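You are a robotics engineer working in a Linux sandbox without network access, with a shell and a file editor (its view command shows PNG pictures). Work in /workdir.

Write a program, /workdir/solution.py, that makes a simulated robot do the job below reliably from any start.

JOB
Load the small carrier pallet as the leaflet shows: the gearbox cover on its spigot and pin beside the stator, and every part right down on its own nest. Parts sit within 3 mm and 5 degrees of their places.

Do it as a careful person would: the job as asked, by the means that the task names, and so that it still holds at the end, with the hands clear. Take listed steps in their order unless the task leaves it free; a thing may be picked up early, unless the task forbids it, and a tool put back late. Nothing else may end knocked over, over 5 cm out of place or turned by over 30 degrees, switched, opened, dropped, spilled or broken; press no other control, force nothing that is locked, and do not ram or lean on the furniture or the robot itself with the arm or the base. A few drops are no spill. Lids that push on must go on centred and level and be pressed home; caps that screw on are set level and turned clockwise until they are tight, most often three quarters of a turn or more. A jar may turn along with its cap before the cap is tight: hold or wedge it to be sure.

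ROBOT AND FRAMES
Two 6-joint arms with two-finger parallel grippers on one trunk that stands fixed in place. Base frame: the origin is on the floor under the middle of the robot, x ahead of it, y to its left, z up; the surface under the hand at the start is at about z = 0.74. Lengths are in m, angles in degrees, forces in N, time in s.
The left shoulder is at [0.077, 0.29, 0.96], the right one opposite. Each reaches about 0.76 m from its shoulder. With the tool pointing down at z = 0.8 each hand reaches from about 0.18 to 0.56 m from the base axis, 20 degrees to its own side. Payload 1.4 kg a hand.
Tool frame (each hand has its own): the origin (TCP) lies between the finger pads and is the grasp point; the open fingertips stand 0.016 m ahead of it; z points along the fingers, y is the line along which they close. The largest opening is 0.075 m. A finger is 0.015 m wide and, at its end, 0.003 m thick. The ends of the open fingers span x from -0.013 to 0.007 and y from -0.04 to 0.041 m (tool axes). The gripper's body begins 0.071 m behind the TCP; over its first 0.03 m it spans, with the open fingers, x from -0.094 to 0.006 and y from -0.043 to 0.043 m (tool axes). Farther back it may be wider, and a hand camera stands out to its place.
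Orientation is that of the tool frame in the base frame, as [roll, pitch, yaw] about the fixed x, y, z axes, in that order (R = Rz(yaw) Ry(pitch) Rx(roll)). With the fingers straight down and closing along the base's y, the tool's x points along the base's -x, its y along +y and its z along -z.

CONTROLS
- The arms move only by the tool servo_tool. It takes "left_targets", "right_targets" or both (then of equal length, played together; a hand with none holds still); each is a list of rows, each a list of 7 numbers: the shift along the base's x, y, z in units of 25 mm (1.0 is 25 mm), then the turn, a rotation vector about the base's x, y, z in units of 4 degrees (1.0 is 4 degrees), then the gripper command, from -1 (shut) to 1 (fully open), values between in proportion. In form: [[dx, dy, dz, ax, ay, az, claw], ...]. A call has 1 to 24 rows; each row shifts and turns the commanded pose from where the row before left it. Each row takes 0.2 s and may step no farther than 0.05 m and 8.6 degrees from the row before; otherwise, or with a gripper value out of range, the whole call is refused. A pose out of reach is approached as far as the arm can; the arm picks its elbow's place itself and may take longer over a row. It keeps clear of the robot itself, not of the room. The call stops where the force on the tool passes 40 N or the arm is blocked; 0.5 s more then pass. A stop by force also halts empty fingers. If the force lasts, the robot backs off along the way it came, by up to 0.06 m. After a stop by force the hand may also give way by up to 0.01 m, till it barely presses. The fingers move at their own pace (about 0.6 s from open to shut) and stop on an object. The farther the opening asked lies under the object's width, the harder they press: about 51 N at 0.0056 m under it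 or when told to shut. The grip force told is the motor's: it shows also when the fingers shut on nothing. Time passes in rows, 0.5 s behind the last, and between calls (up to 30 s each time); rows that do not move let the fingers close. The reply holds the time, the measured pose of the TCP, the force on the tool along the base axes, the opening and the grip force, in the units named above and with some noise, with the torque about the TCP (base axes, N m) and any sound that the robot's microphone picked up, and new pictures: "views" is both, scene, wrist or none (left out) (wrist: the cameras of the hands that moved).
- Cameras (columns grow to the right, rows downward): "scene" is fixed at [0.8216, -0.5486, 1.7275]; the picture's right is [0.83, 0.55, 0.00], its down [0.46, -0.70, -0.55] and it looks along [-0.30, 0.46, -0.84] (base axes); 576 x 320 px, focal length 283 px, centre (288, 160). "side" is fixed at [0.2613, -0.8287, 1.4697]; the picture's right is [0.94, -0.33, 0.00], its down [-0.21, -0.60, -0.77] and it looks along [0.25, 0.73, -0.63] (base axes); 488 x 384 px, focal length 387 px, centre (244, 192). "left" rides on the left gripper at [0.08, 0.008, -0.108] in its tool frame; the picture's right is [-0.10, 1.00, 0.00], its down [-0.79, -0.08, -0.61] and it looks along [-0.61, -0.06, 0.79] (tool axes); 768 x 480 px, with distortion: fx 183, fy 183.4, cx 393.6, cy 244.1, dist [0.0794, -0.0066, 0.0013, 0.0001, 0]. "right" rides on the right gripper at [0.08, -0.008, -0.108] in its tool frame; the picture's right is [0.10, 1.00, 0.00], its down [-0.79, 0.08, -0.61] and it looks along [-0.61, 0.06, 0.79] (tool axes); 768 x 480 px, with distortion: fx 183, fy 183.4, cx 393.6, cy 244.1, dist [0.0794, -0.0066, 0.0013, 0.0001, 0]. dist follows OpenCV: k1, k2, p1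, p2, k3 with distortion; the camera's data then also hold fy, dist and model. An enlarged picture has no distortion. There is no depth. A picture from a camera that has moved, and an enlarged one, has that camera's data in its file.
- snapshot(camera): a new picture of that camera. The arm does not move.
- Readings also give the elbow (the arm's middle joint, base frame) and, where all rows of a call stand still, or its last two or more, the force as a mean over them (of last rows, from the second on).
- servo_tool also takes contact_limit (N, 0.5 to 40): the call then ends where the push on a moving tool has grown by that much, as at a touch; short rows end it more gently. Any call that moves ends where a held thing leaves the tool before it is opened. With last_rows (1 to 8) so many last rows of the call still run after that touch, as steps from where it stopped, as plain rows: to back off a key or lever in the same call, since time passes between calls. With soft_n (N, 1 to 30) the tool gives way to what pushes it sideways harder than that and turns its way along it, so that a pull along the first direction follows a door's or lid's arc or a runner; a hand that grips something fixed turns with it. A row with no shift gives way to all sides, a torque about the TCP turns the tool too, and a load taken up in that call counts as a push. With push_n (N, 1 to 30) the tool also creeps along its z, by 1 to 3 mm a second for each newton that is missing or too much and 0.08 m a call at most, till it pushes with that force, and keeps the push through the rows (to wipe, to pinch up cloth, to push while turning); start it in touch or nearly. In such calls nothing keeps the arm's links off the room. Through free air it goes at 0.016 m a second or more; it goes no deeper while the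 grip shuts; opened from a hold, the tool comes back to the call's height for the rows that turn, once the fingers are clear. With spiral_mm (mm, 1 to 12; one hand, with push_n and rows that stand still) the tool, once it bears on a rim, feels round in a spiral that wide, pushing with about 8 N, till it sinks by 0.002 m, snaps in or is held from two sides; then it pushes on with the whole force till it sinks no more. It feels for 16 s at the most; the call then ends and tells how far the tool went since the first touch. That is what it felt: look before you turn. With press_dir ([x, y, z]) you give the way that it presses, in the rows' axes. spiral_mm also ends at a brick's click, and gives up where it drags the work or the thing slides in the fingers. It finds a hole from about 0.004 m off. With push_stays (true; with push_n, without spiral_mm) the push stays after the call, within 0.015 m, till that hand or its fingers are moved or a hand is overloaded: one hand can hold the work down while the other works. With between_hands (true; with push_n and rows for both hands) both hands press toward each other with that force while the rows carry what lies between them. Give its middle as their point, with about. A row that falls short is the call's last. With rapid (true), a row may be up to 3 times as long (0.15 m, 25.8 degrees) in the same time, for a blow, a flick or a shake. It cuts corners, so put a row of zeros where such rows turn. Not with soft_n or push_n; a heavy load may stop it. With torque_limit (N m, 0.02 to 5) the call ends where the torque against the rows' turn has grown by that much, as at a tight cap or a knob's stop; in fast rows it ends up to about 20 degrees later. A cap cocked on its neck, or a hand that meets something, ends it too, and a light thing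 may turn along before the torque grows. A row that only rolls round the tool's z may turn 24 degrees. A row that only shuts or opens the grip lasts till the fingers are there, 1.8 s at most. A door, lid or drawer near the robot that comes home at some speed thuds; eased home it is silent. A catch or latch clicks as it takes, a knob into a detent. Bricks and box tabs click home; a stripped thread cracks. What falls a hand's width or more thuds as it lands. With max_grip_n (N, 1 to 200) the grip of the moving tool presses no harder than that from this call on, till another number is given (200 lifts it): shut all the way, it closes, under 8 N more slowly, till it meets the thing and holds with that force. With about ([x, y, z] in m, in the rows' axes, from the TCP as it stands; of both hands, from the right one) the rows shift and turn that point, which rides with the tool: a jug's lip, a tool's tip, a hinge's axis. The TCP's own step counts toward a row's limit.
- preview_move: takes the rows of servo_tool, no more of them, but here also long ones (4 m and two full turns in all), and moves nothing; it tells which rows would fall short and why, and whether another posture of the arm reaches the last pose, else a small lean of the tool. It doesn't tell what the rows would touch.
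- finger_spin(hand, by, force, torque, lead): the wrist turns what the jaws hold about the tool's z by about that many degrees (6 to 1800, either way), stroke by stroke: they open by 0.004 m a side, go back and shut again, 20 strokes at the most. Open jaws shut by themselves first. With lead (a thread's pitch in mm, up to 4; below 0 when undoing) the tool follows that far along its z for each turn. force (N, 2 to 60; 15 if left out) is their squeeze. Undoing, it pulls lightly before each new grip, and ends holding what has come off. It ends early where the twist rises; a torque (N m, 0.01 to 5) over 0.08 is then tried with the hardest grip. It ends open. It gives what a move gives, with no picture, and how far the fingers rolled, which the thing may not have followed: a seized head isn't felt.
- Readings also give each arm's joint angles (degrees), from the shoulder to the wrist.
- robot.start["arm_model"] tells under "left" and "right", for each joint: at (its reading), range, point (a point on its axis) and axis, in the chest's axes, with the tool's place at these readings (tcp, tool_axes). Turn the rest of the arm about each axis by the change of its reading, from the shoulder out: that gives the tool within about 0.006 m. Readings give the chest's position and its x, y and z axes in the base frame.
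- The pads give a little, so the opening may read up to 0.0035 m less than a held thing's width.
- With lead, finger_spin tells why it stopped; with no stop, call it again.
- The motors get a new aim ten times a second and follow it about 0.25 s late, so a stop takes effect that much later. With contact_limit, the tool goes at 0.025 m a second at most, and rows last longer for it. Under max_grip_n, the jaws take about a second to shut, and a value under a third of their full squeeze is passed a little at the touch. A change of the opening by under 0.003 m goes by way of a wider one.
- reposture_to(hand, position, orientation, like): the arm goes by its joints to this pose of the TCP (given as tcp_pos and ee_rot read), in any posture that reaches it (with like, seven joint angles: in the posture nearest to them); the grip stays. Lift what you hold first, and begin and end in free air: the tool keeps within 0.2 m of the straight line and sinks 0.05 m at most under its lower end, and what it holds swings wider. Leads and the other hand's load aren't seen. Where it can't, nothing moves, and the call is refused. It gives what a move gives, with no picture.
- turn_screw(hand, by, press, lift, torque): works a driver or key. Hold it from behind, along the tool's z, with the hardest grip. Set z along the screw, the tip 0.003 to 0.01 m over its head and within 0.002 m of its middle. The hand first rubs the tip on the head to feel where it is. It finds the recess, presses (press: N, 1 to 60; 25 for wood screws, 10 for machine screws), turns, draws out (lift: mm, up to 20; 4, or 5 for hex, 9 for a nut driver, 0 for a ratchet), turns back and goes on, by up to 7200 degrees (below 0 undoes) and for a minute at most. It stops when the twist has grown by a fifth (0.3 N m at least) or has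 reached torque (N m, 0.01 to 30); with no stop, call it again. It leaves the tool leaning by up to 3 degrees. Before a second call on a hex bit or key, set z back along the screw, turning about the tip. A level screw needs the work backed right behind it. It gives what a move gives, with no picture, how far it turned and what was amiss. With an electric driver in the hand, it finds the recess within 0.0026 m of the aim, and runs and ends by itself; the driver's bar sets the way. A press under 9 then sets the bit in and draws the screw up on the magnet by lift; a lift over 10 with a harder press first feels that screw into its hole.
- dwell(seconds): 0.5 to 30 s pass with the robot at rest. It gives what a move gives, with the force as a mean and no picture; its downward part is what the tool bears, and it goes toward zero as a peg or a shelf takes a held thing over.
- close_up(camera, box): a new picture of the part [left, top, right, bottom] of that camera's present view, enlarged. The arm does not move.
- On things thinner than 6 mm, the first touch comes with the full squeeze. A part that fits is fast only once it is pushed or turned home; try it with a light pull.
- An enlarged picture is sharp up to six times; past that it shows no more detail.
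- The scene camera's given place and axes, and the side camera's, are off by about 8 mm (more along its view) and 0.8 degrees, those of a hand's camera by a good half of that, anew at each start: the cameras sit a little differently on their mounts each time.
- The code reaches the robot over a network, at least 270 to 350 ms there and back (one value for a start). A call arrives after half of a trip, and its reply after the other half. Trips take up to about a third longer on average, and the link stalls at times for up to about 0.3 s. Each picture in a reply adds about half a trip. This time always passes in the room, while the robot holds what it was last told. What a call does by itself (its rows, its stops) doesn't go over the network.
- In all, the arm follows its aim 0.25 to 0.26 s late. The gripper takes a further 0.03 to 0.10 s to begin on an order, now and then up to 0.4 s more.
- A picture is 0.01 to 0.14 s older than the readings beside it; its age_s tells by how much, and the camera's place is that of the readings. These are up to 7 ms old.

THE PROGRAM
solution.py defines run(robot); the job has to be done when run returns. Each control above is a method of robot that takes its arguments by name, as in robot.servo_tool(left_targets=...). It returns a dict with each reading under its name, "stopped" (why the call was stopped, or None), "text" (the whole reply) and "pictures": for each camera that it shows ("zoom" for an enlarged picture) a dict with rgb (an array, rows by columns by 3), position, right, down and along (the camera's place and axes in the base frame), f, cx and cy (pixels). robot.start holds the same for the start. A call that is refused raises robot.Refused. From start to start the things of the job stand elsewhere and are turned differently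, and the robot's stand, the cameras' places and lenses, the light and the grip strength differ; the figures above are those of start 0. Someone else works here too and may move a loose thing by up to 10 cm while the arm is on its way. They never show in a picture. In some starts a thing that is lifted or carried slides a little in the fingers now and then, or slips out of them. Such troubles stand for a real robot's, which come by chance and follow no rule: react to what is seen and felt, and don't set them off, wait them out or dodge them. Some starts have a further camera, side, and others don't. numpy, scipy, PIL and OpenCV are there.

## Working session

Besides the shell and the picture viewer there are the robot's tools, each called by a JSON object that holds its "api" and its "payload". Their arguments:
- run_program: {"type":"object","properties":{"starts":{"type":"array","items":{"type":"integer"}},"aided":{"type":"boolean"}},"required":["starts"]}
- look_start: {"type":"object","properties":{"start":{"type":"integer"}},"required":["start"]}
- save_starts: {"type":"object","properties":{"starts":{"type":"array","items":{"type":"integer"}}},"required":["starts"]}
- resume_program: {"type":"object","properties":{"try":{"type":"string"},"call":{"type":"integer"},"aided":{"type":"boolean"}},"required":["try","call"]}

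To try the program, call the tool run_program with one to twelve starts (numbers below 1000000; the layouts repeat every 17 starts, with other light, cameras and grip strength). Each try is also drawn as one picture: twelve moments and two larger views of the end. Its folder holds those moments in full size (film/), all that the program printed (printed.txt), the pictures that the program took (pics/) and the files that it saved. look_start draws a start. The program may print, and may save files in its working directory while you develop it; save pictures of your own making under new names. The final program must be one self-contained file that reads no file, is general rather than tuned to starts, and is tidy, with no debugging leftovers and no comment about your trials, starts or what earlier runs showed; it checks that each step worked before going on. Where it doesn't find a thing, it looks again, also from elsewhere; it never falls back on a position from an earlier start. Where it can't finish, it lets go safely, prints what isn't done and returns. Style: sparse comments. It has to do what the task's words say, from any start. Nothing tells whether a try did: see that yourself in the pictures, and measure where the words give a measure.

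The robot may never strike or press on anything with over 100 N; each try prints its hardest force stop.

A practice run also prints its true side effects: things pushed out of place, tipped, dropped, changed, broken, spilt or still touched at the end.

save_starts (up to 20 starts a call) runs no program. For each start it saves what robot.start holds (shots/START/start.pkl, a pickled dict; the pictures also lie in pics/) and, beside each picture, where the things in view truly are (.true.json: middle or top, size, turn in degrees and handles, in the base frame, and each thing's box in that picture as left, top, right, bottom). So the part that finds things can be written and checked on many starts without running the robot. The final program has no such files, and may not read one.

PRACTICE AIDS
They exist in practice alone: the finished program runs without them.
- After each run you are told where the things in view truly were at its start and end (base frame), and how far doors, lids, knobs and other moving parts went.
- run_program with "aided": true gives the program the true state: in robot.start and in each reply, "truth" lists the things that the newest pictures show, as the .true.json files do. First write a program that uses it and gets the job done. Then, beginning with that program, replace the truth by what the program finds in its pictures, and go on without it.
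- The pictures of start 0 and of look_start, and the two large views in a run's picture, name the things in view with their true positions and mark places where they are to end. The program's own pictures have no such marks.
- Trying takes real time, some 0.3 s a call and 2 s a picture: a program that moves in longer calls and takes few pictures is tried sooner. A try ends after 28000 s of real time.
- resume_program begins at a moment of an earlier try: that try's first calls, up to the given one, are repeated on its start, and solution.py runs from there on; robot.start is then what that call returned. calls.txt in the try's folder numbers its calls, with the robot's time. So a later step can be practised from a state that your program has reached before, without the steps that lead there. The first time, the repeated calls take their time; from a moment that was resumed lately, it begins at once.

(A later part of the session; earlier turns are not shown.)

```bash
cd /workdir && cat src/d_*.py src/e_*.py
```

```text
# ---------------------------------------------------------------- pictures

def camera_pose(picture):
    U, _, V = np.linalg.svd(np.c_[picture["right"], picture["down"], picture["along"]])
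    return pose(U @ V, picture["position"])


def pixels(picture, T, points):
    """Where points show in a camera's whole, perhaps distorted picture."""
    P = apply(inv(T), points)
    xy = P[..., :2] / np.maximum(P[..., 2:], 0.01)
    k1, k2 = picture.get("dist", (0, 0))[:2]
    r2 = np.minimum((xy * xy).sum(-1, keepdims=True), 6)
    return xy * (1 + k1 * r2 + k2 * r2 * r2) * picture["f"] + [picture["cx"], picture["cy"]]


def spread(shift, turn):
    """A pose covariance from standard deviations in mm and degrees."""
    return np.diag(np.r_[np.broadcast_to(shift, 3) * MM, np.broadcast_to(turn, 3) * DEG] ** 2)


def carried(cov, lever):
    """A pose covariance, told about a point that lies `lever` from its own."""
    A = np.eye(6)
    A[:3, 3:] = np.cross(np.eye(3), lever).T
    return A @ cov @ A.T


def lookup(image, uv):
    uv = np.asarray(uv, np.float32)
    flat = uv.reshape(-1, 2)
    padded = np.zeros((len(flat) // 1024 + 1) * 2048, np.float32)
    padded[:flat.size] = flat.ravel()
    values = cv2.remap(image, padded.reshape(-1, 1024, 2), None, cv2.INTER_LINEAR)
    return values.reshape((-1,) + image.shape[2:])[:len(flat)].reshape(uv.shape[:-1] + image.shape[2:])


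class Fit:
    """A pose found in a picture; `match` is the share of the `count` visible edge points that lie on edges."""

    def __init__(self, T, cov, match=0.0, count=0):
        self.T, self.cov, self.match, self.count = T, cov, match, count


class View:
    """A picture without distortion, its camera pose and its edges."""

    def __init__(self, picture, T=None):
        self.T = camera_pose(picture) if T is None else T
        self.f, self.centre = picture["f"], np.array([picture["cx"], picture["cy"]]) - 0.5
        self.rgb = np.asarray(picture["rgb"], np.float32)
        self.size = np.array(self.rgb.shape[1::-1])
        self.free = np.zeros(self.rgb.shape[:2], np.float32)
        self.free[3:-3, 3:-3] = 1
        self.others = []
        r, g, b = cv2.split(np.log(self.rgb + 25))
        self.tone = cv2.merge([cv2.GaussianBlur(c, None, s) for c, s in
                               (((r + g + b) / 3, 0.8), (1.3 * (r - b), 1.2), (1.3 * (2 * g - r - b), 1.2))])
        self.gx, self.gy = [cv2.Sobel(self.tone, -1, k, 1 - k) / 8 for k in (1, 0)]
        power = (self.gx ** 2 + self.gy ** 2).sum(-1)
        self.faint = max(2.2 * np.sqrt(np.percentile(power[::3, ::3], 35)), 0.012)
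        self.grain = cv2.merge([(self.gx ** 2 - self.gy ** 2).sum(-1), 2 * (self.gx * self.gy).sum(-1)])
        self.grain /= (cv2.dilate(power, np.ones((3, 3))) + 2 * self.faint ** 2)[..., None]
        self.busy = cv2.morphologyEx((power > (2 * self.faint) ** 2).astype(np.float32), cv2.MORPH_CLOSE, np.ones((7, 7)))
        self.cast = np.median((r - g)[::4, ::4])
        self.blurred = {}

    def project(self, points):
        P = (points - self.T[:3, 3]) @ self.T[:3, :3]
        return P[..., :2] / np.maximum(P[..., 2:], 1e-3) * self.f + self.centre

    def scale(self, point):
        """Pixels per metre at a point."""
        return self.f / max((point - self.T[:3, 3]) @ self.T[:3, 2], 0.03)

    def cover(self, corners, margin):
        """Leaves the hull of these corners out of all fits."""
        pairs = np.array([a + (b - a) * t for a in corners for b in corners for t in (0, 0.25, 0.5)])
        pairs = pairs[(pairs - self.T[:3, 3]) @ self.T[:3, 2] > 0.02]
        hull = cv2.convexHull(self.project(pairs).round().astype(np.int32))
        cv2.fillConvexPoly(self.free, hull, 0)
        cv2.polylines(self.free, [hull], True, 0, int(2 * margin * self.scale(corners.mean(0))) + 3)

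    def outline(self, shape, T, cut=True):
        """A shape's visible edge points, with their pixels and their normals in the picture."""
        eye = apply(inv(T), self.T[:3, 3])
        points, tangents = shape.edges(eye)
        keep = ~shape.hides(points, eye)
        points, tangents = apply(T, points), tangents @ T[:3, :3].T
        uv = self.project(points)
        # Edges that fall on one another count once.
        cells = np.floor(uv / (0.45 * shape.spacing * MM * self.scale(T[:3, 3]))) @ [1, 1j]
        keep[keep] = np.isin(range(keep.sum()), np.unique(cells[keep], return_index=True)[1])
        if cut:
            keep &= lookup(self.free, uv) > 0.5
            for other, at in self.others:
                if other is not shape:
                    back = inv(at)
                    keep[keep] = ~other.hides(apply(back, points[keep]), apply(back, self.T[:3, 3]))
        along = unit(self.project(points + tangents * 1e-4) - uv)
        self.kept = keep  # DEV
        return points[keep], uv[keep], along[keep, ::-1] * [1, -1]

    def grain_at(self, uv, normals, blur):
        """How well edges of these normals agree with the picture at these pixels."""
        level = max(int(round(2 * np.log2(max(blur, 0.1)))), 0)
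        if level not in self.blurred:
            sigma = 2 ** (level / 2)
            self.blurred[level] = cv2.GaussianBlur(self.grain * self.free[..., None], None, sigma) * np.hypot(sigma, 1)
        c, s = np.moveaxis(lookup(self.blurred[level], uv), -1, 0)
        nx, ny = normals[..., 0], normals[..., 1]
        return np.minimum(c * (nx * nx - ny * ny) + s * 2 * nx * ny, 0.8)

    def motion(self, points, origin):
        """The pixels' derivatives by a pose step about the origin: points x 2 x 6."""
        R = self.T[:3, :3]
        P = (points - self.T[:3, 3]) @ R
        by_shift = (R.T[:2] - (P[:, :2] / P[:, 2:])[..., None] * R.T[2]) * (self.f / P[:, 2, None, None])
        return np.concatenate([by_shift, np.cross((points - origin)[:, None], by_shift)], -1)

    def peaks(self, uv, normals, reach):
        """The strongest edges across each edge point: their offsets in pixels and their weights."""
        s = np.arange(-reach - 1, reach + 2)
        at = uv[:, None] + s[:, None] * normals[:, None]
        gx, gy = lookup(self.gx, at), lookup(self.gy, at)
        across = ((gx * normals[:, :1, None] + gy * normals[:, 1:, None]) ** 2).sum(-1)
        aligned = across / ((gx * gx + gy * gy).sum(-1) + 1e-9)
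        g = np.sqrt(across)
        a, b, c = g[:, :-2], g[:, 1:-1], g[:, 2:]
        weight = ((b > a) & (b >= c)) * b ** 3 / (b ** 3 + (1.3 * self.faint) ** 3) * aligned[:, 1:-1] ** 3
        weight *= lookup(self.free, at)[:, 1:-1]
        offset = s[1:-1] + np.clip(0.5 * (c - a) / np.maximum(2 * b - a - c, 1e-9), -0.5, 0.5)
        best = np.argsort(-weight * b, 1)[:, :5]
        return np.take_along_axis(offset, best, 1), np.take_along_axis(weight, best, 1)

    def refine(self, shape, T, cov, start=None, reach=8):
        """Pulls a shape onto the picture's edges; T and cov are what is known beforehand."""
        fit, known = Fit(T if start is None else start, cov), np.linalg.inv(cov)
        while True:
            points, uv, normals = self.outline(shape, fit.T)
            if len(points) < 12:
                return Fit(T, cov)
            J = np.einsum("ni,nij->nj", normals, self.motion(points, fit.T[:3, 3]))
            offset, weight = self.peaks(uv, normals, int(reach) + 1)
            pull, step = known @ difference(T, fit.T), np.zeros(6)
            for sigma in np.geomspace(reach / 2, max(reach / 5, 0.7), 6):
                like = weight * np.exp(-0.5 * ((offset - (J @ step)[:, None]) / sigma) ** 2)
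                share = like / (like.sum(1, keepdims=True) + 0.3) / (1.5 * sigma) ** 2
                H = (J.T * share.sum(1)) @ J + known
                step = np.linalg.solve(H, J.T @ (share * offset).sum(1) + pull)
            miss = offset - (J @ step)[:, None]
            match = (weight * np.exp(-0.5 * (miss / 1.2) ** 2)).max(1).mean()
            fit = Fit(nudged(fit.T, step), np.linalg.inv(H), match, len(points))
            if reach <= 2.5:
                return fit
            reach = max(reach * 0.6, 2.5)

    def search(self, shape, T, cov, tries=3):
        """Finds a shape anywhere within what cov allows, by sliding it over the picture first."""
        points, uv, normals = self.outline(shape, T)
        if len(points) < 12:
            return Fit(T, cov)
        thin = slice(None, None, len(points) // 300 + 1)
        M = self.motion(points[thin], T[:3, 3])
        _, sizes, ways = np.linalg.svd(M.reshape(-1, 6) @ np.linalg.cholesky(cov) / np.sqrt(len(M)), full_matrices=False)
        pitch = np.clip(np.sqrt(sizes[0] * sizes[1]) / 7, 1.5, 4)
        pitch = max(pitch, (sizes[:3].prod() / 30) ** (1 / 3))
        counts = (2.8 * sizes[:3] / pitch / [1, 1, 1.5]).astype(int)
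        grid = np.stack(np.meshgrid(*[np.linspace(-2.8, 2.8, 2 * n + 1) * (n > 0) for n in counts]), -1).reshape(-1, 3)
        grid = grid[norm(grid) < 3.3]
        steps = grid @ ways[:3] @ np.linalg.cholesky(cov).T
        moved = uv[thin] + np.einsum("nij,kj->kni", M, steps, optimize=True)
        score = self.grain_at(moved, normals[thin], pitch * 0.7).mean(1) - 0.002 * norm(grid) ** 2
        fits, top = [], score.max()
        while len(fits) < tries and score.max() >= top - 0.35 * abs(top):
            k = score.argmax()
            fits.append(self.refine(shape, T, cov, nudged(T, steps[k]), max(2 * pitch, min(2 * sizes[3], 12), 5)))
            score[norm((grid - grid[k]) * sizes[:3]) < 3 * pitch] = -9
        return max(fits, key=lambda fit: fit.match)


# --------------------------------------------------------------------- arms

WIDEST = 75 * MM
STIFFNESS = np.array([80, 80, 80, 10, 10, 10.0])
DRAG = np.array([0.6, 0.25, 0.65, 1.1, 1.1, 0.8]) * DEG
SAG = np.array([0, 0.25, 0.25, 0, 0, 0]) * DEG
KICKS = np.array([-0.1, 0.7, 0.3, 0.4, 0.5, 0.6]) * DEG
PLAY = 0.18 * DEG
BODY = np.array([[x, y, z] for x in (-94, 6) for y in (-50, 50) for z in (-71, -101)]) * MM


class Hitch(Exception):
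    """A step did not go as planned."""


class Stuck(Hitch):
    """Trying the same step again would not help."""


class Arm:
    """One arm, with a running estimate of how its true pose differs from its readings."""

    def __init__(self, robot, side):
        self.robot, self.side = robot, side
        self.lens, self.q = robot.start["pictures"][side], np.zeros(6)
        self.read(robot.start)
        self.aim, self.adrift, self.opening, self.load = self.motors, False, WIDEST, None
        self.given_mount = inv(forward(side, self.motors)) @ camera_pose(self.lens)
        # Joint offsets, flex per torque, the shoulder's pose, the camera's mount.
        self.x = np.r_[np.zeros(6), np.array([0.15, -0.3, 0.7, 1.1]) * DEG, np.zeros(12)]
        self.P = np.diag(np.r_[np.array([2, 3, 3, 3, 2, 2, 0.2, 0.3, 0.8, 0.8]) * DEG, np.array([15, 15, 6]) * MM,
                               np.array([0.7, 1, 1.5]) * DEG, np.full(3, 4 * MM), np.full(3, 0.4 * DEG)] ** 2)
        self.kicks = np.tile(KICKS, (2, 1))

    def read(self, reply):
        R = Rotation.from_euler("xyz", reply[self.side + "_ee_rot"], degrees=True).as_matrix()
        self.angles = reply[self.side + "_joint angles"]
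        j, sign = np.radians(self.angles), -1 if self.side == "left" else 1
        q = np.array([sign * j[0], j[1], j[3], j[4], sign * (j[5] - np.pi / 2), sign * j[6]])
        weights = np.repeat([5.0, 1.0], 3)
        J = jacobian(self.side, q) * weights[:, None]
        miss = weights * difference(pose(R, reply[self.side + "_tcp_pos"]), forward(self.side, q))
        self.follow(q + np.linalg.solve(J.T @ J + np.eye(6), J.T @ miss))
        self.width = reply[self.side + "_width"]

    def follow(self, motors):
        """The first joint has play, so its link trails the motor."""
        self.motors, self.q = motors, np.r_[np.clip(self.q[0], motors[0] - PLAY, motors[0] + PLAY), motors[1:]]

    # The model of the true pose.

    def torques(self, q):
        """What the load, a force at a point of the tool, puts on the joints."""
        return self.load[0] @ jacobian(self.side, q, self.load[1])[:3] if self.load else np.zeros(6)

    def bends(self, q, x):
        return x[:6] + np.r_[0, x[6:10], 0] * (weight_torques(self.side, q) + self.torques(q))

    def base(self, x):
        return nudged(pose(p=shoulder(self.side)), x[10:16]) @ pose(p=-shoulder(self.side))

    def tool(self, q=None, x=None):
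        q, x = self.q if q is None else q, self.x if x is None else x
        return self.base(x) @ forward(self.side, q + self.bends(q, x))

    def mount(self, x=None):
        return nudged(self.given_mount, (self.x if x is None else x)[16:])

    def camera(self, q=None, x=None):
        return self.tool(q, x) @ self.mount(x)

    def solve(self, T):
        true = inverse(self.side, inv(self.base(self.x)) @ T)
        return true - self.bends(true - self.bends(true, self.x), self.x)

    def posture(self, T):
        q = self.solve(T)
        q += max(STRAIGHTEST - q[2], 0) * np.array([0, -0.5, 1, -0.5, 0, 0])
        return np.clip(q, Q_MIN + 2 * DEG, Q_MAX - 2 * DEG)

    def learn(self, view, shape, T, cov, camera=None, least=0.35):
        """Finds a shape whose pose is T within cov, and corrects the model by where it shows."""
        camera = camera or (lambda x: self.camera(view.q, x))

        def slopes(x):
            now = camera(x)
            return np.array([difference(now @ inv(camera(x + e)) @ T, T) for e in np.eye(len(x)) * 1e-5]).T / 1e-5

        view.T = camera(self.x)
        J = slopes(self.x)
        cov = cov + carried(spread(0.4, 0.1), T[:3, 3] - view.T[:3, 3])
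        fit = view.search(shape, T, J @ self.P @ J.T + cov)
        if fit.match < least or fit.count < 0.07 * len(shape.points):
            return Fit(T, cov, 0, fit.count)
        fit = view.refine(shape, fit.T, spread(30, 20), reach=2.5)
        seen, x = inv(view.T) @ fit.T, self.x
        for _ in range(3):
            J = slopes(x)
            gain = self.P @ J.T @ np.linalg.inv(J @ self.P @ J.T + cov + 4 * fit.cov)
            x = self.x + gain @ (difference(camera(x) @ seen, T) + J @ (x - self.x))
        self.x, self.P = x, self.P - gain @ J @ self.P
        self.P = (self.P + self.P.T) / 2
        view.T = camera(x)
        return Fit(view.T @ seen, fit.cov, fit.match, fit.count)

    def learn_fingers(self):
        self.grip(WIDEST)
        shape = fingers_shape(self.width)
        view = self.look(apply(self.tool(), shape.points[shape.points[:, 2] > -0.03]), 0.012, masked=False)
        return self.learn(view, shape, np.eye(4), spread(0.3, 0.2), self.mount)

    def look(self, points=None, margin=0.01, masked=True):
        """An enlarged picture from the hand's camera, of these points or else of all before the fingers."""
        centre = np.array([self.lens["cx"], self.lens["cy"]])
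        low, high = centre + [-225, -230], centre + [225, 55]
        if points is not None:
            around = np.asarray(points)[:, None] + np.vstack([np.eye(3), -np.eye(3)]) * margin
            uv = pixels(self.lens, self.camera(), around.reshape(-1, 3))
            low = np.clip(uv.min(0), centre + [-300, -240], centre + [170, 60])
            high = np.clip(uv.max(0), np.maximum(low + [70, 45], centre + [-170, -170]), centre + [300, 130])
        picture = self.robot.close_up(camera=self.side, box=[int(v) for v in (*low, *high)])["pictures"]["zoom"]
        miss = difference(camera_pose(picture) @ inv(self.given_mount), forward(self.side, self.motors))
        J = jacobian(self.side, self.q)
        self.follow(self.motors + np.linalg.solve(J.T @ J + 1e-4 * np.eye(6), J.T @ miss))
        view = View(picture, self.camera())
        view.q, view.picture = self.q, picture
        if masked:
            finger = np.vstack([FINGER, [[-8, 3.5, 15], [-75, 0, -62], [-75, 22, -62], [8, 24, -66], [8, 0, -66]]]) * MM
            for corners in BODY, *[(finger + [0, self.width / 2, 0]) * [1, side, 1] for side in (-1, 1)]:
                view.cover(apply(self.tool(), corners), 1.2 * MM)
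        return view

    # Moving.

    def resting(self, q):
        """The aim at which the joints' springs just carry a posture."""
        return q - SAG - self.torques(q) / STIFFNESS

    def drag(self, q):
        """How far friction keeps the joints behind their aims."""
        return DRAG + np.array([0, 0.135, 0.135, 0.25, 0.25, 0]) * DEG * abs(weight_torques(self.side, q) + self.torques(q))

    def anchor(self):
        """Rows are only steps, so after a stop the aim is set outright, which is refused near things."""
        aim = np.clip(self.resting(self.motors), Q_MIN, Q_MAX)
        T = forward(self.side, aim)
        with suppress(self.robot.Refused):
            self.read(self.robot.reposture_to(hand=self.side, position=T[:3, 3].tolist(), like=list(self.angles),
                                              orientation=Rotation.from_matrix(T[:3, :3]).as_euler("xyz", True).tolist()))
            self.aim, self.adrift = aim, False
        if self.adrift: print("  adrift")  # DEV

    def rows(self, aims):
        poses = [forward(self.side, q) for q in aims]
        return np.array([difference(b, a) for a, b in zip(poses, poses[1:])]) / np.repeat([0.025, 4 * DEG], 3)

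    def play(self, aims):
        """Sends joint aims as rows; tells whether they all ran."""
        if self.adrift:
            self.anchor()
        path, claw = [self.aim], min(2 * self.opening / WIDEST - 1, 1)
        for q in np.clip(aims, Q_MIN, Q_MAX):
            length = norm(self.rows([path[-1], q]).reshape(2, 3)).max()
            path += list(np.linspace(path[-1], q, int(length / 5.5) + 2)[1:])
        for first in range(0, len(path) - 1, 24):
            batch = path[first:first + 25]
            reply = self.robot.servo_tool(**{self.side + "_targets": [[*row, claw] for row in self.rows(batch).tolist()]}, rapid=True)
            self.read(reply)
            stopped = bool(reply["stopped"]) or "out of reach" in reply["text"]
            if stopped: print("STOP", reply["stopped"], self.q / DEG)  # DEV
            self.aim = self.motors if stopped else batch[-1]
            self.adrift |= stopped
            if self.load and not self.opening and self.width < 2 * MM:
                raise Hitch("it slipped out of the fingers")
            if stopped:
                return False
        return True

    def glide(self, corners, pace):
        """Moves through joint postures, aiming past them by what friction and the load take."""
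        path = [self.q]
        for q in corners:
            step = difference(forward(self.side, q), forward(self.side, path[-1]))
            n = int(max(norm(step[:3]), 0.25 * norm(step[3:]), 0.3 * abs(q - path[-1]).max()) / pace) + 1
            path += list(np.linspace(path[-1], q, n + 1)[1:])
        path = np.array(path[:-1] + [0.3 * path[-2] + 0.7 * path[-1], path[-1]])
        way = np.diff(path, axis=0)
        way = np.clip(way / (0.05 * abs(way).max(1, keepdims=True) + 1e-9), -1, [1, 0.65, 0.75, 1, 1, 1])
        self.P[range(6), range(6)] += (0.07 * DEG) ** 2
        aims = [self.resting(q) + self.drag(q) * lead for q, lead in zip(path[1:], way)]
        for first in range(0, len(aims), 21):
            batch = aims[first:first + 21]
            if not self.play(batch + 2 * batch[-1:] + [self.resting(path[first + len(batch)])]):
                return False
        return True

    def slide(self, T, pace=0.008):
        """Moves the tool in a straight line."""
        start = self.tool()
        step = difference(T, start)
        shares = np.linspace(0, 1, int(norm(step[:3]) / 0.025) + 2)[1:]
        return self.glide([self.posture(nudged(start, step * share)) for share in shares], pace)

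    def settle(self, T, point=(0, 0, 0), within=(0.7, 0.7, 1.5, 1, 1, 1), tries=18):
        """Taps the joints until a point of the tool is within so many mm and degrees of where T has it."""
        scale = np.array(within) * np.repeat([MM, DEG], 3)
        ease = np.array([0.2, 0.4, 0.25, 0.6, 0.6, 0.8]) * DEG * 4
        gain, stops = np.array([0.15, 0.45, 0.45, 0.45, 0.45, 0.45]) * DEG, 0
        for n in range(tries + 1):
            miss = difference(T @ pose(p=point), self.tool() @ pose(p=point)) / scale
            if abs(miss).max() < max(n / 6, 1) or n == tries:
                if n > 7: print("  settle", n, miss * within)  # DEV
                return abs(miss).max()
            J = jacobian(self.side, self.q, point) / scale[:, None]
            step = np.linalg.solve(J.T @ J + np.diag(ease ** -2), J.T @ miss)
            step *= norm((J * step).T) > 0.35
            before, sign, which = self.q, np.sign(step), ((step > 0) * 1, range(6))
            rest = self.resting(before + step)
            edge = rest + sign * (self.drag(before) + self.kicks[which])
            tap, rest = edge + np.clip(1.5 * step, -1.5 * DEG, 1.5 * DEG), rest + 0.3 * (self.kicks[1] - self.kicks[0])
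            tap[0] = rest[0] = edge[0]
            if not self.play([tap, rest]):
                self.kicks, stops = np.minimum(self.kicks, KICKS), stops + 1
                if stops > 2:
                    raise Hitch("the arm is held up")
                continue
            print("      tap", step / DEG, (self.q - before) / DEG, self.kicks[which] / DEG)  # DEV
            short = abs(step) - (self.q - before) * sign
            self.kicks[which] += abs(sign) * np.clip(short / (abs(step) + 0.1 * DEG), -1.5, 1) * gain
            self.kicks = np.clip(self.kicks, -2.5 * gain, 7 * gain)

    def grip(self, opening):
        if opening != self.opening:
            self.opening = opening
            self.play([self.aim] * 3)
```

```bash
cd /workdir && cat src/f_*.py src/g_*.py
```

```text
# ------------------------------------------------------------------ finding

def grid(x0, x1, y0, y1, pitch):
    x, y = np.meshgrid(np.arange(x0, x1, pitch), np.arange(y0, y1, pitch))
    return np.stack([x, y, 0 * x], -1)


def levelled(T, z=TABLE):
    return pose(rz(yaw_of(T)), [*T[:2, 3], z])


def apart(thing, A, B):
    return norm(apply(A, thing.middle) - apply(B, thing.middle))


def rails_pose(pictures):
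    """Roughly where the pallet's yellow rails are, from pairs of a picture and its camera's pose."""
    pitch = 0.005
    plane = grid(-0.3, 1.2, -1.1, 1.1, pitch) + UP * (TABLE + 0.014)
    yellow = np.zeros(plane.shape[:2], np.float32)
    for picture, T in pictures:
        r, g, b = cv2.split(np.log(np.asarray(picture["rgb"], np.float32) + 10))
        mask = (np.minimum(r, g) - b > 0.5) & (abs(r - g - 0.15) < 0.3) & (r > 4.4)
        yellow += lookup(mask.astype(np.float32), pixels(picture, T, plane))
    yellow = np.sqrt(cv2.GaussianBlur(yellow, None, 2))
    best = (-1, None)
    for yaw in np.arange(-90, 90, 3) * DEG:
        x, y, _ = np.moveaxis(grid(-0.27, 0.271, -0.27, 0.271, pitch) @ rz(yaw) / MM, -1, 0)
        rails = sum((x > a) & (x < b) & (y > c) & (y < d) for a, b, c, d in RAILS).astype(np.float32)
        rails = cv2.GaussianBlur(rails, None, 2) - cv2.GaussianBlur(rails, None, 8)
        score = cv2.filter2D(yellow, -1, rails / abs(rails).sum())
        if score.max() > best[0]:
            best = (score.max(), levelled(pose(rz(yaw), plane.reshape(-1, 3)[score.argmax()])))
    return best[1]


def looks_right(view, thing, T):
    """Whether the colours fit: a bearing's seal is red, and the other small parts are not."""
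    def redness(radius, z):
        ring = np.array([radius * heading(a) + z * UP for a in np.arange(0, 360, 15) * DEG])
        uv = view.project(apply(T, ring))
        r, g, _ = np.log(lookup(view.rgb, uv)[lookup(view.free, uv) > 0.5] + 10).T
        return np.percentile(r - g, 65) - view.cast if len(r) else np.nan

    if thing.red:
        return not redness(thing.red, thing.height) < 0.38
    return thing.core > 0.04 or not redness(0.75 * thing.core, 0.6 * thing.height) > 0.5


def credit(view, thing, fit):
    """A fit's match, lessened where little of the thing shows or its colours are wrong."""
    whole = len(view.outline(thing.shape, fit.T, cut=False)[0])
    return fit.match * min(fit.count / max(whole, 120) / 0.65, 1) * looks_right(view, thing, fit.T)


def track(view, thing, guesses):
    """The best fit round a series of guessed poses with their covariances; a good one ends the series."""
    best = Fit(*guesses[0])
    for T, cov in guesses:
        best = max(best, view.search(thing.shape, T, cov), key=lambda fit: fit.match)
        if best.match > 0.92 * thing.usual:
            break
    return best


def detect(view, thing, places, tilt):
    """The likeliest fits of a thing with about this tilt on a grid of places."""
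    stances = thing.stances(tilt)
    step = 2 if len(stances) > 1 else 1
    places = places[::step, ::step].reshape(-1, 3)
    places = places[np.isfinite(places[:, 2])]
    middles = places + apply(stances[0], UP * 0.5 * thing.height)
    tops = middles + UP * (0.5 * thing.height * abs(stances[0][2, 2]) + 0.002)
    busy = cv2.blur(view.busy, (9, 9)) * view.free
    around = [0.7 * thing.core * heading(a) for a in np.arange(0, 360, 45) * DEG]
    keep = np.mean([lookup(busy, view.project(middles + off)) for off in around], 0) > (0.55 if thing.core > 0.04 else 0.2)
    keep &= norm(places - view.T[:3, 3]) < 0.6
    for shape, T in view.others:
        keep[keep] = ~shape.hides(apply(inv(T), tops[keep]), apply(inv(T), view.T[:3, 3]))
        if thing.tall:
            keep[keep] = shape.distance(apply(inv(T), middles[keep])) > 0.5 * thing.core
    places, found = places[keep], []
    cells = np.floor(places[:, 0] / 0.08) * 1000 + np.floor(places[:, 1] / 0.08)
    for cell in np.unique(cells):
        here = places[cells == cell]
        centre = here.mean(0)
        for stance in stances:
            points, _, normals = view.outline(thing.shape, shifted(stance, centre), cut=False)
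            thin = slice(None, None, len(points) // 140 + 1)
            uv = view.project(points[thin] + (here - centre)[:, None])
            score = view.grain_at(uv, normals[thin], view.scale(centre) * (2 if len(stances) > 1 else 1.2) * MM).mean(1)
            for _ in range(3):
                best = here[score.argmax()]
                found.append((score.max(), shifted(stance, best)))
                score[norm(here - best) < max(thing.core, 0.025)] = -1
    fits = []
    for _, T in sorted(found, key=lambda pair: -pair[0])[:300]:
        if len(fits) < 16 and sum(apart(thing, T, fit.T) < 0.025 for fit in fits) < 4:
            fits.append(view.refine(thing.shape, T, spread(6, 7 if tilt else (1, 1, 4)), reach=4))
            fits[-1].match = credit(view, thing, fits[-1])
    return fits


def best_turn(view, thing, fit):
    """Tries a thing all round its axis, since lugs also match in part at wrong turns."""
    top = fit.T @ pose(p=UP * thing.height)
    T = levelled(top, top[2, 3] - thing.height) if tilt_of(top) < 10 * DEG else fit.T
    fits = [view.search(thing.shape, T @ pose(rz(a)), spread(3, (1.5, 1.5, 4)), tries=1)
            for a in np.arange(0, thing.period, 15 * DEG)]
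    return max([fit, *fits], key=lambda fit: credit(view, thing, fit))


def best_lean(view, thing, fit):
    """Tries a thing at other leans, since a rim looks alike leaning toward the camera and away."""
    pivot = pose(p=thing.middle)
    leans = [pose(rot(heading(way * DEG) * lean * DEG)) for lean in (8, 16, 28) for way in range(lean, 360, 45)]
    fits = [view.search(thing.shape, fit.T @ pivot @ lean @ inv(pivot), spread(3, 4), tries=1) for lean in leans]
    return max([fit, *fits], key=lambda fit: credit(view, thing, fit))


# ----------------------------------------------------------------- planning

PINCH = np.array([0, 0, 10]) * MM
TURNS = np.arange(0, 360, 5) * DEG
REGRASP = 5
FARTHEST = 0.716
TABLE_HALF = np.array([0.35, 0.61])
Move = namedtuple("Move", "cost arm grasp grip target")


def hand_spheres(width):
    corners = np.array([(8, 0, -45), (8, 0, 0), (8, 21, -50), (8, 6.4, -14), (7, 2, 15.5), (-8, 2.5, 15), (-68, 3, -54), (-25, 16, -50)])
    finger = np.vstack([np.linspace(a, b, n, endpoint=False) for a, b, n in zip(corners, corners[1:], (2, 1, 3, 3, 2, 9, 2))])
    fingers = [(x, side * (y + width / 2 / MM), z, 0) for side in (-1, 1) for x, y, z in [*finger, (-14, 10, -30)]]
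    body = [(x, y, -79, 12) for x in (-86, -58, -30, -2) for y in (-36, -12, 12, 36)] + [(-2, y, -97, 12) for y in (-30, 0, 30)]
    rest = [(-44, 0, -130, 38), (-44, 0, -170, 38), (15, 0, -140, 14), (40, 0, -135, 12), (65, 0, -128, 12), (88, 0, -118, 21)]
    return np.array(fingers + body + rest) * MM


def clearance(poses, spheres, obstacles, floor=TABLE):
    """How far spheres carried at each of these poses stay from the obstacles and the table."""
    points = np.einsum("nij,mj->nmi", poses[:, :3, :3], spheres[:, :3]) + poses[:, None, :3, 3]
    gaps = np.minimum(points[..., 2] - floor + 0.01 * (spheres[:, 3] == 0), 0.1)
    for shape, T in obstacles:
        local = apply(inv(T), points)
        near = ((local > shape.points.min(0) - [0.06, 0.06, 0.3]) & (local < shape.points.max(0) + 0.06)).all(-1)
        gaps[near] = np.minimum(gaps[near], shape.distance(local[near]))
    return (gaps - spheres[:, 3]).min(1)


def opening_for(grip):
    offset, _, width = grip
    return min(width + (30 if offset else 18) * MM, WIDEST)


def grasp_pose(part, grip, tilt):
    """The tool's pose in the part's frame; a finger in the bore is centred there."""
    offset, lowest, _ = grip
    ahead = 0
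    if offset:
        lowest += 0.006 * np.clip((tilt / DEG - 40) / 15, 0, 1)
        ahead = 0.5 * (part.height + 0.002 - lowest) * np.tan(tilt) - 0.006 * np.sin(tilt)
    z = lowest + 0.007 * abs(np.sin(tilt)) + 0.006 * np.cos(tilt)
    return pose(tool_axes(0, tilt), [ahead, offset, z]) @ pose(p=-PINCH)


class Grasps:
    """All ways to hold a part, by grip, tilt and turn."""

    def __init__(self, part):
        turns = np.array([pose(rz(a)) for a in TURNS])
        self.part, self.lying = part, tilt_of(part.T) > 55 * DEG
        tilts = (np.r_[-105:-70:15, 45:70:5, 75:110:15] if self.lying else np.r_[-25:70:5]) * DEG
        self.poses = np.array([[turns @ grasp_pose(part, grip, tilt) for tilt in tilts] for grip in part.grips])
        hand = hand_spheres(0)
        gap = clearance(self.poses.reshape(-1, 4, 4), hand[hand[:, 3] > 0], [(part.shape, np.eye(4))], floor=-1)
        self.allowed = gap.reshape(self.poses.shape[:3]) > 0.003
        for allowed, (offset, _, width) in zip(self.allowed, part.grips):
            if offset:
                # The outer finger belongs well between two lugs.
                outer = TURNS + np.sign(offset) * np.pi / 2
                allowed &= np.min([abs(wrap(outer - bearing_of(lug))) for lug in STATOR_LUGS], 0) > 32 * DEG
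                allowed[tilts < 0] = False
            elif width < part.core:
                # On a shaft, the fingers' broad sides must not reach back to the body.
                allowed[abs(tilts) > 70 * DEG] = False

    def costs(self, arm, T, obstacles):
        """How awkward each grasp is with the part at T; infinite where it is impossible."""
        tools = T @ self.poses
        typical = np.array([0, 65, 55, 15, 0, 0]) * DEG
        q = inverse(arm.side, inv(arm.base(arm.x)) @ tools) - arm.bends(typical, arm.x)
        room = np.minimum(q - Q_MIN, Q_MAX - q) / DEG
        room[..., 2] = (q[..., 2] - STRAIGHTEST) / DEG
        cost = ((np.array([8, 8, 13, 8, 8, 8]) / np.maximum(room, 1)) ** 2).sum(-1)
        cost += (q[..., 5] / 3) ** 2 + (q[..., 4] / 1.2) ** 2
        cost += (np.arccos(np.clip(-tools[..., 2, 2], -1, 1)) / np.where(tools[..., 2, 0] > 0, 0.4, 0.7)) ** 2
        for missed in self.part.missed:
            cost += 2 * (norm((self.poses[..., 2, :] - missed[2]) / [0.3, 0.3, 0.3, 0.01]) < 1)
        too_flat = (tools[..., 2, 0] > 0.53) | (abs(tools[..., 2, 1]) > 0.5) | (tools[..., 2, 2] > -0.35)
        cost[(room.min(-1) < 4) | ~self.allowed | too_flat] = np.inf
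        for k, grip in enumerate(self.part.grips):
            fine = np.isfinite(cost[k])
            gap = clearance(tools[k][fine], hand_spheres(opening_for(grip)), obstacles)
            cost[k][fine] += np.where(gap > 0.002, (0.012 / np.maximum(gap, 0.002)) ** 2, np.inf)
            cost[k] += 1.5 * (grip[2] != self.part.grips[0, 2])
        return cost


def best_of(costs):
    index = np.unravel_index(costs.argmin(), costs.shape)
    return costs[index], index


def any_turn(costs):
    """The costs with the part turned by each of TURNS, along a new first axis."""
    return np.array([np.roll(costs, -k, -1) for k in range(len(TURNS))])


def plan_move(part, arms, pallet, obstacles, aside=False):
    """The next move of a part: onto its nest if one grasp serves, else to a place for a new grasp."""
    grasps, nest = Grasps(part), pallet @ part.nest
    here = {arm: grasps.costs(arm, part.T, obstacles) for arm in arms}
    there = {arm: grasps.costs(arm, nest, obstacles) for arm in arms}
    moves = [Move(np.inf, None, None, None, None)]

    def consider(arm, costs, targets):
        cost, (turn, *index) = best_of(here[arm] + costs)
        moves.append(Move(cost, arm, grasps.poses[tuple(index)], part.grips[index[0]], targets[turn]))

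    for arm in [] if aside else arms:
        consider(arm, there[arm][None] if part.period else any_turn(there[arm]), [nest @ pose(rz(a)) for a in TURNS])
    ideal = min(c.min() for c in here.values()) + min(c.min() for c in there.values())
    if min(move.cost for move in moves) > ideal + REGRASP + 2:
        skin, stance = part.shape.skin(), np.eye(4)
        if grasps.lying:
            flatten = rot(unit(np.cross(UP, part.T[:3, 2])) * (np.pi / 2 - tilt_of(part.T)))
            stance = part.stance(flatten @ part.T[:3, :3])
        ends = {arm: there[arm] if part.period else there[arm].min(-1, keepdims=True) for arm in arms}
        for spot in grid(-0.28, 0.11, -0.54, 0.55, 0.06).reshape(-1, 3):
            T = pallet @ pose(p=spot)
            way = norm(T[:3, 3] - part.T[:3, 3]) + norm(T[:3, 3] - nest[:3, 3])
            if way > norm(part.T[:3, 3] - nest[:3, 3]) + (0.3 if grasps.lying else 0.7):
                continue
            turned = np.array([T @ pose(rz(a)) @ stance for a in TURNS[::6 if grasps.lying else 1]])
            gaps = clearance(turned, skin, obstacles, floor=0)
            gaps[[(abs(apply(inv(pallet) @ S, skin[:, :3])[:, :2]) > TABLE_HALF).any() for S in turned]] = 0
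            if gaps.max() < 0.015:
                continue
            at = {arm: np.array([grasps.costs(arm, S, obstacles) for S in turned]) if grasps.lying
                  else any_turn(grasps.costs(arm, T, obstacles)) for arm in arms}
            onward = np.min([(at[arm] + ends[arm]).min((1, 2, 3)) for arm in arms], 0)
            onward = np.minimum(onward, onward.min() + 2 * REGRASP) + REGRASP + 3 * way
            onward += np.where(gaps > 0.015, (0.025 / np.maximum(gaps, MM)) ** 2, np.inf)
            for arm in arms:
                consider(arm, at[arm] + onward[:, None, None, None], turned)
    move = min(moves, key=lambda move: move.cost)
    print("plan", part.name, "%.1f/%.1f here %.1f" % (move.cost, ideal, min(c.min() for c in here.values())), *([move.arm.side, "tilt %.0f" % (180 - tilt_of(move.grasp) / DEG), move.grip[::2] / MM, np.r_[apply(inv(pallet), move.target[:3, 3]) / MM, yaw_of(inv(pallet) @ move.target) / DEG].round(), *[move.arm.solve(T @ move.grasp) // DEG for T in (part.T, move.target)]] if move.arm else []))  # DEV
    return move


def hook_pose(part, T, arm, roll):
    """Shut fingers reaching over the near rim into the bore, as steeply as the arm's length allows."""
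    outward = bearing_of(T[:3, 3] - shoulder(arm.side))
    for tilt in np.arange(30, 66) * DEG:
        tip = apply(T, UP * (part.height - 0.4 * part.bore)) - heading(outward) * 0.15 * part.bore
        tool = pose(tool_axes(outward, tilt) @ rz(roll), tip) @ pose(p=-UP * 0.016)
        if arm.solve(tool)[2] > STRAIGHTEST + 10 * DEG:
            break
    return tool
```

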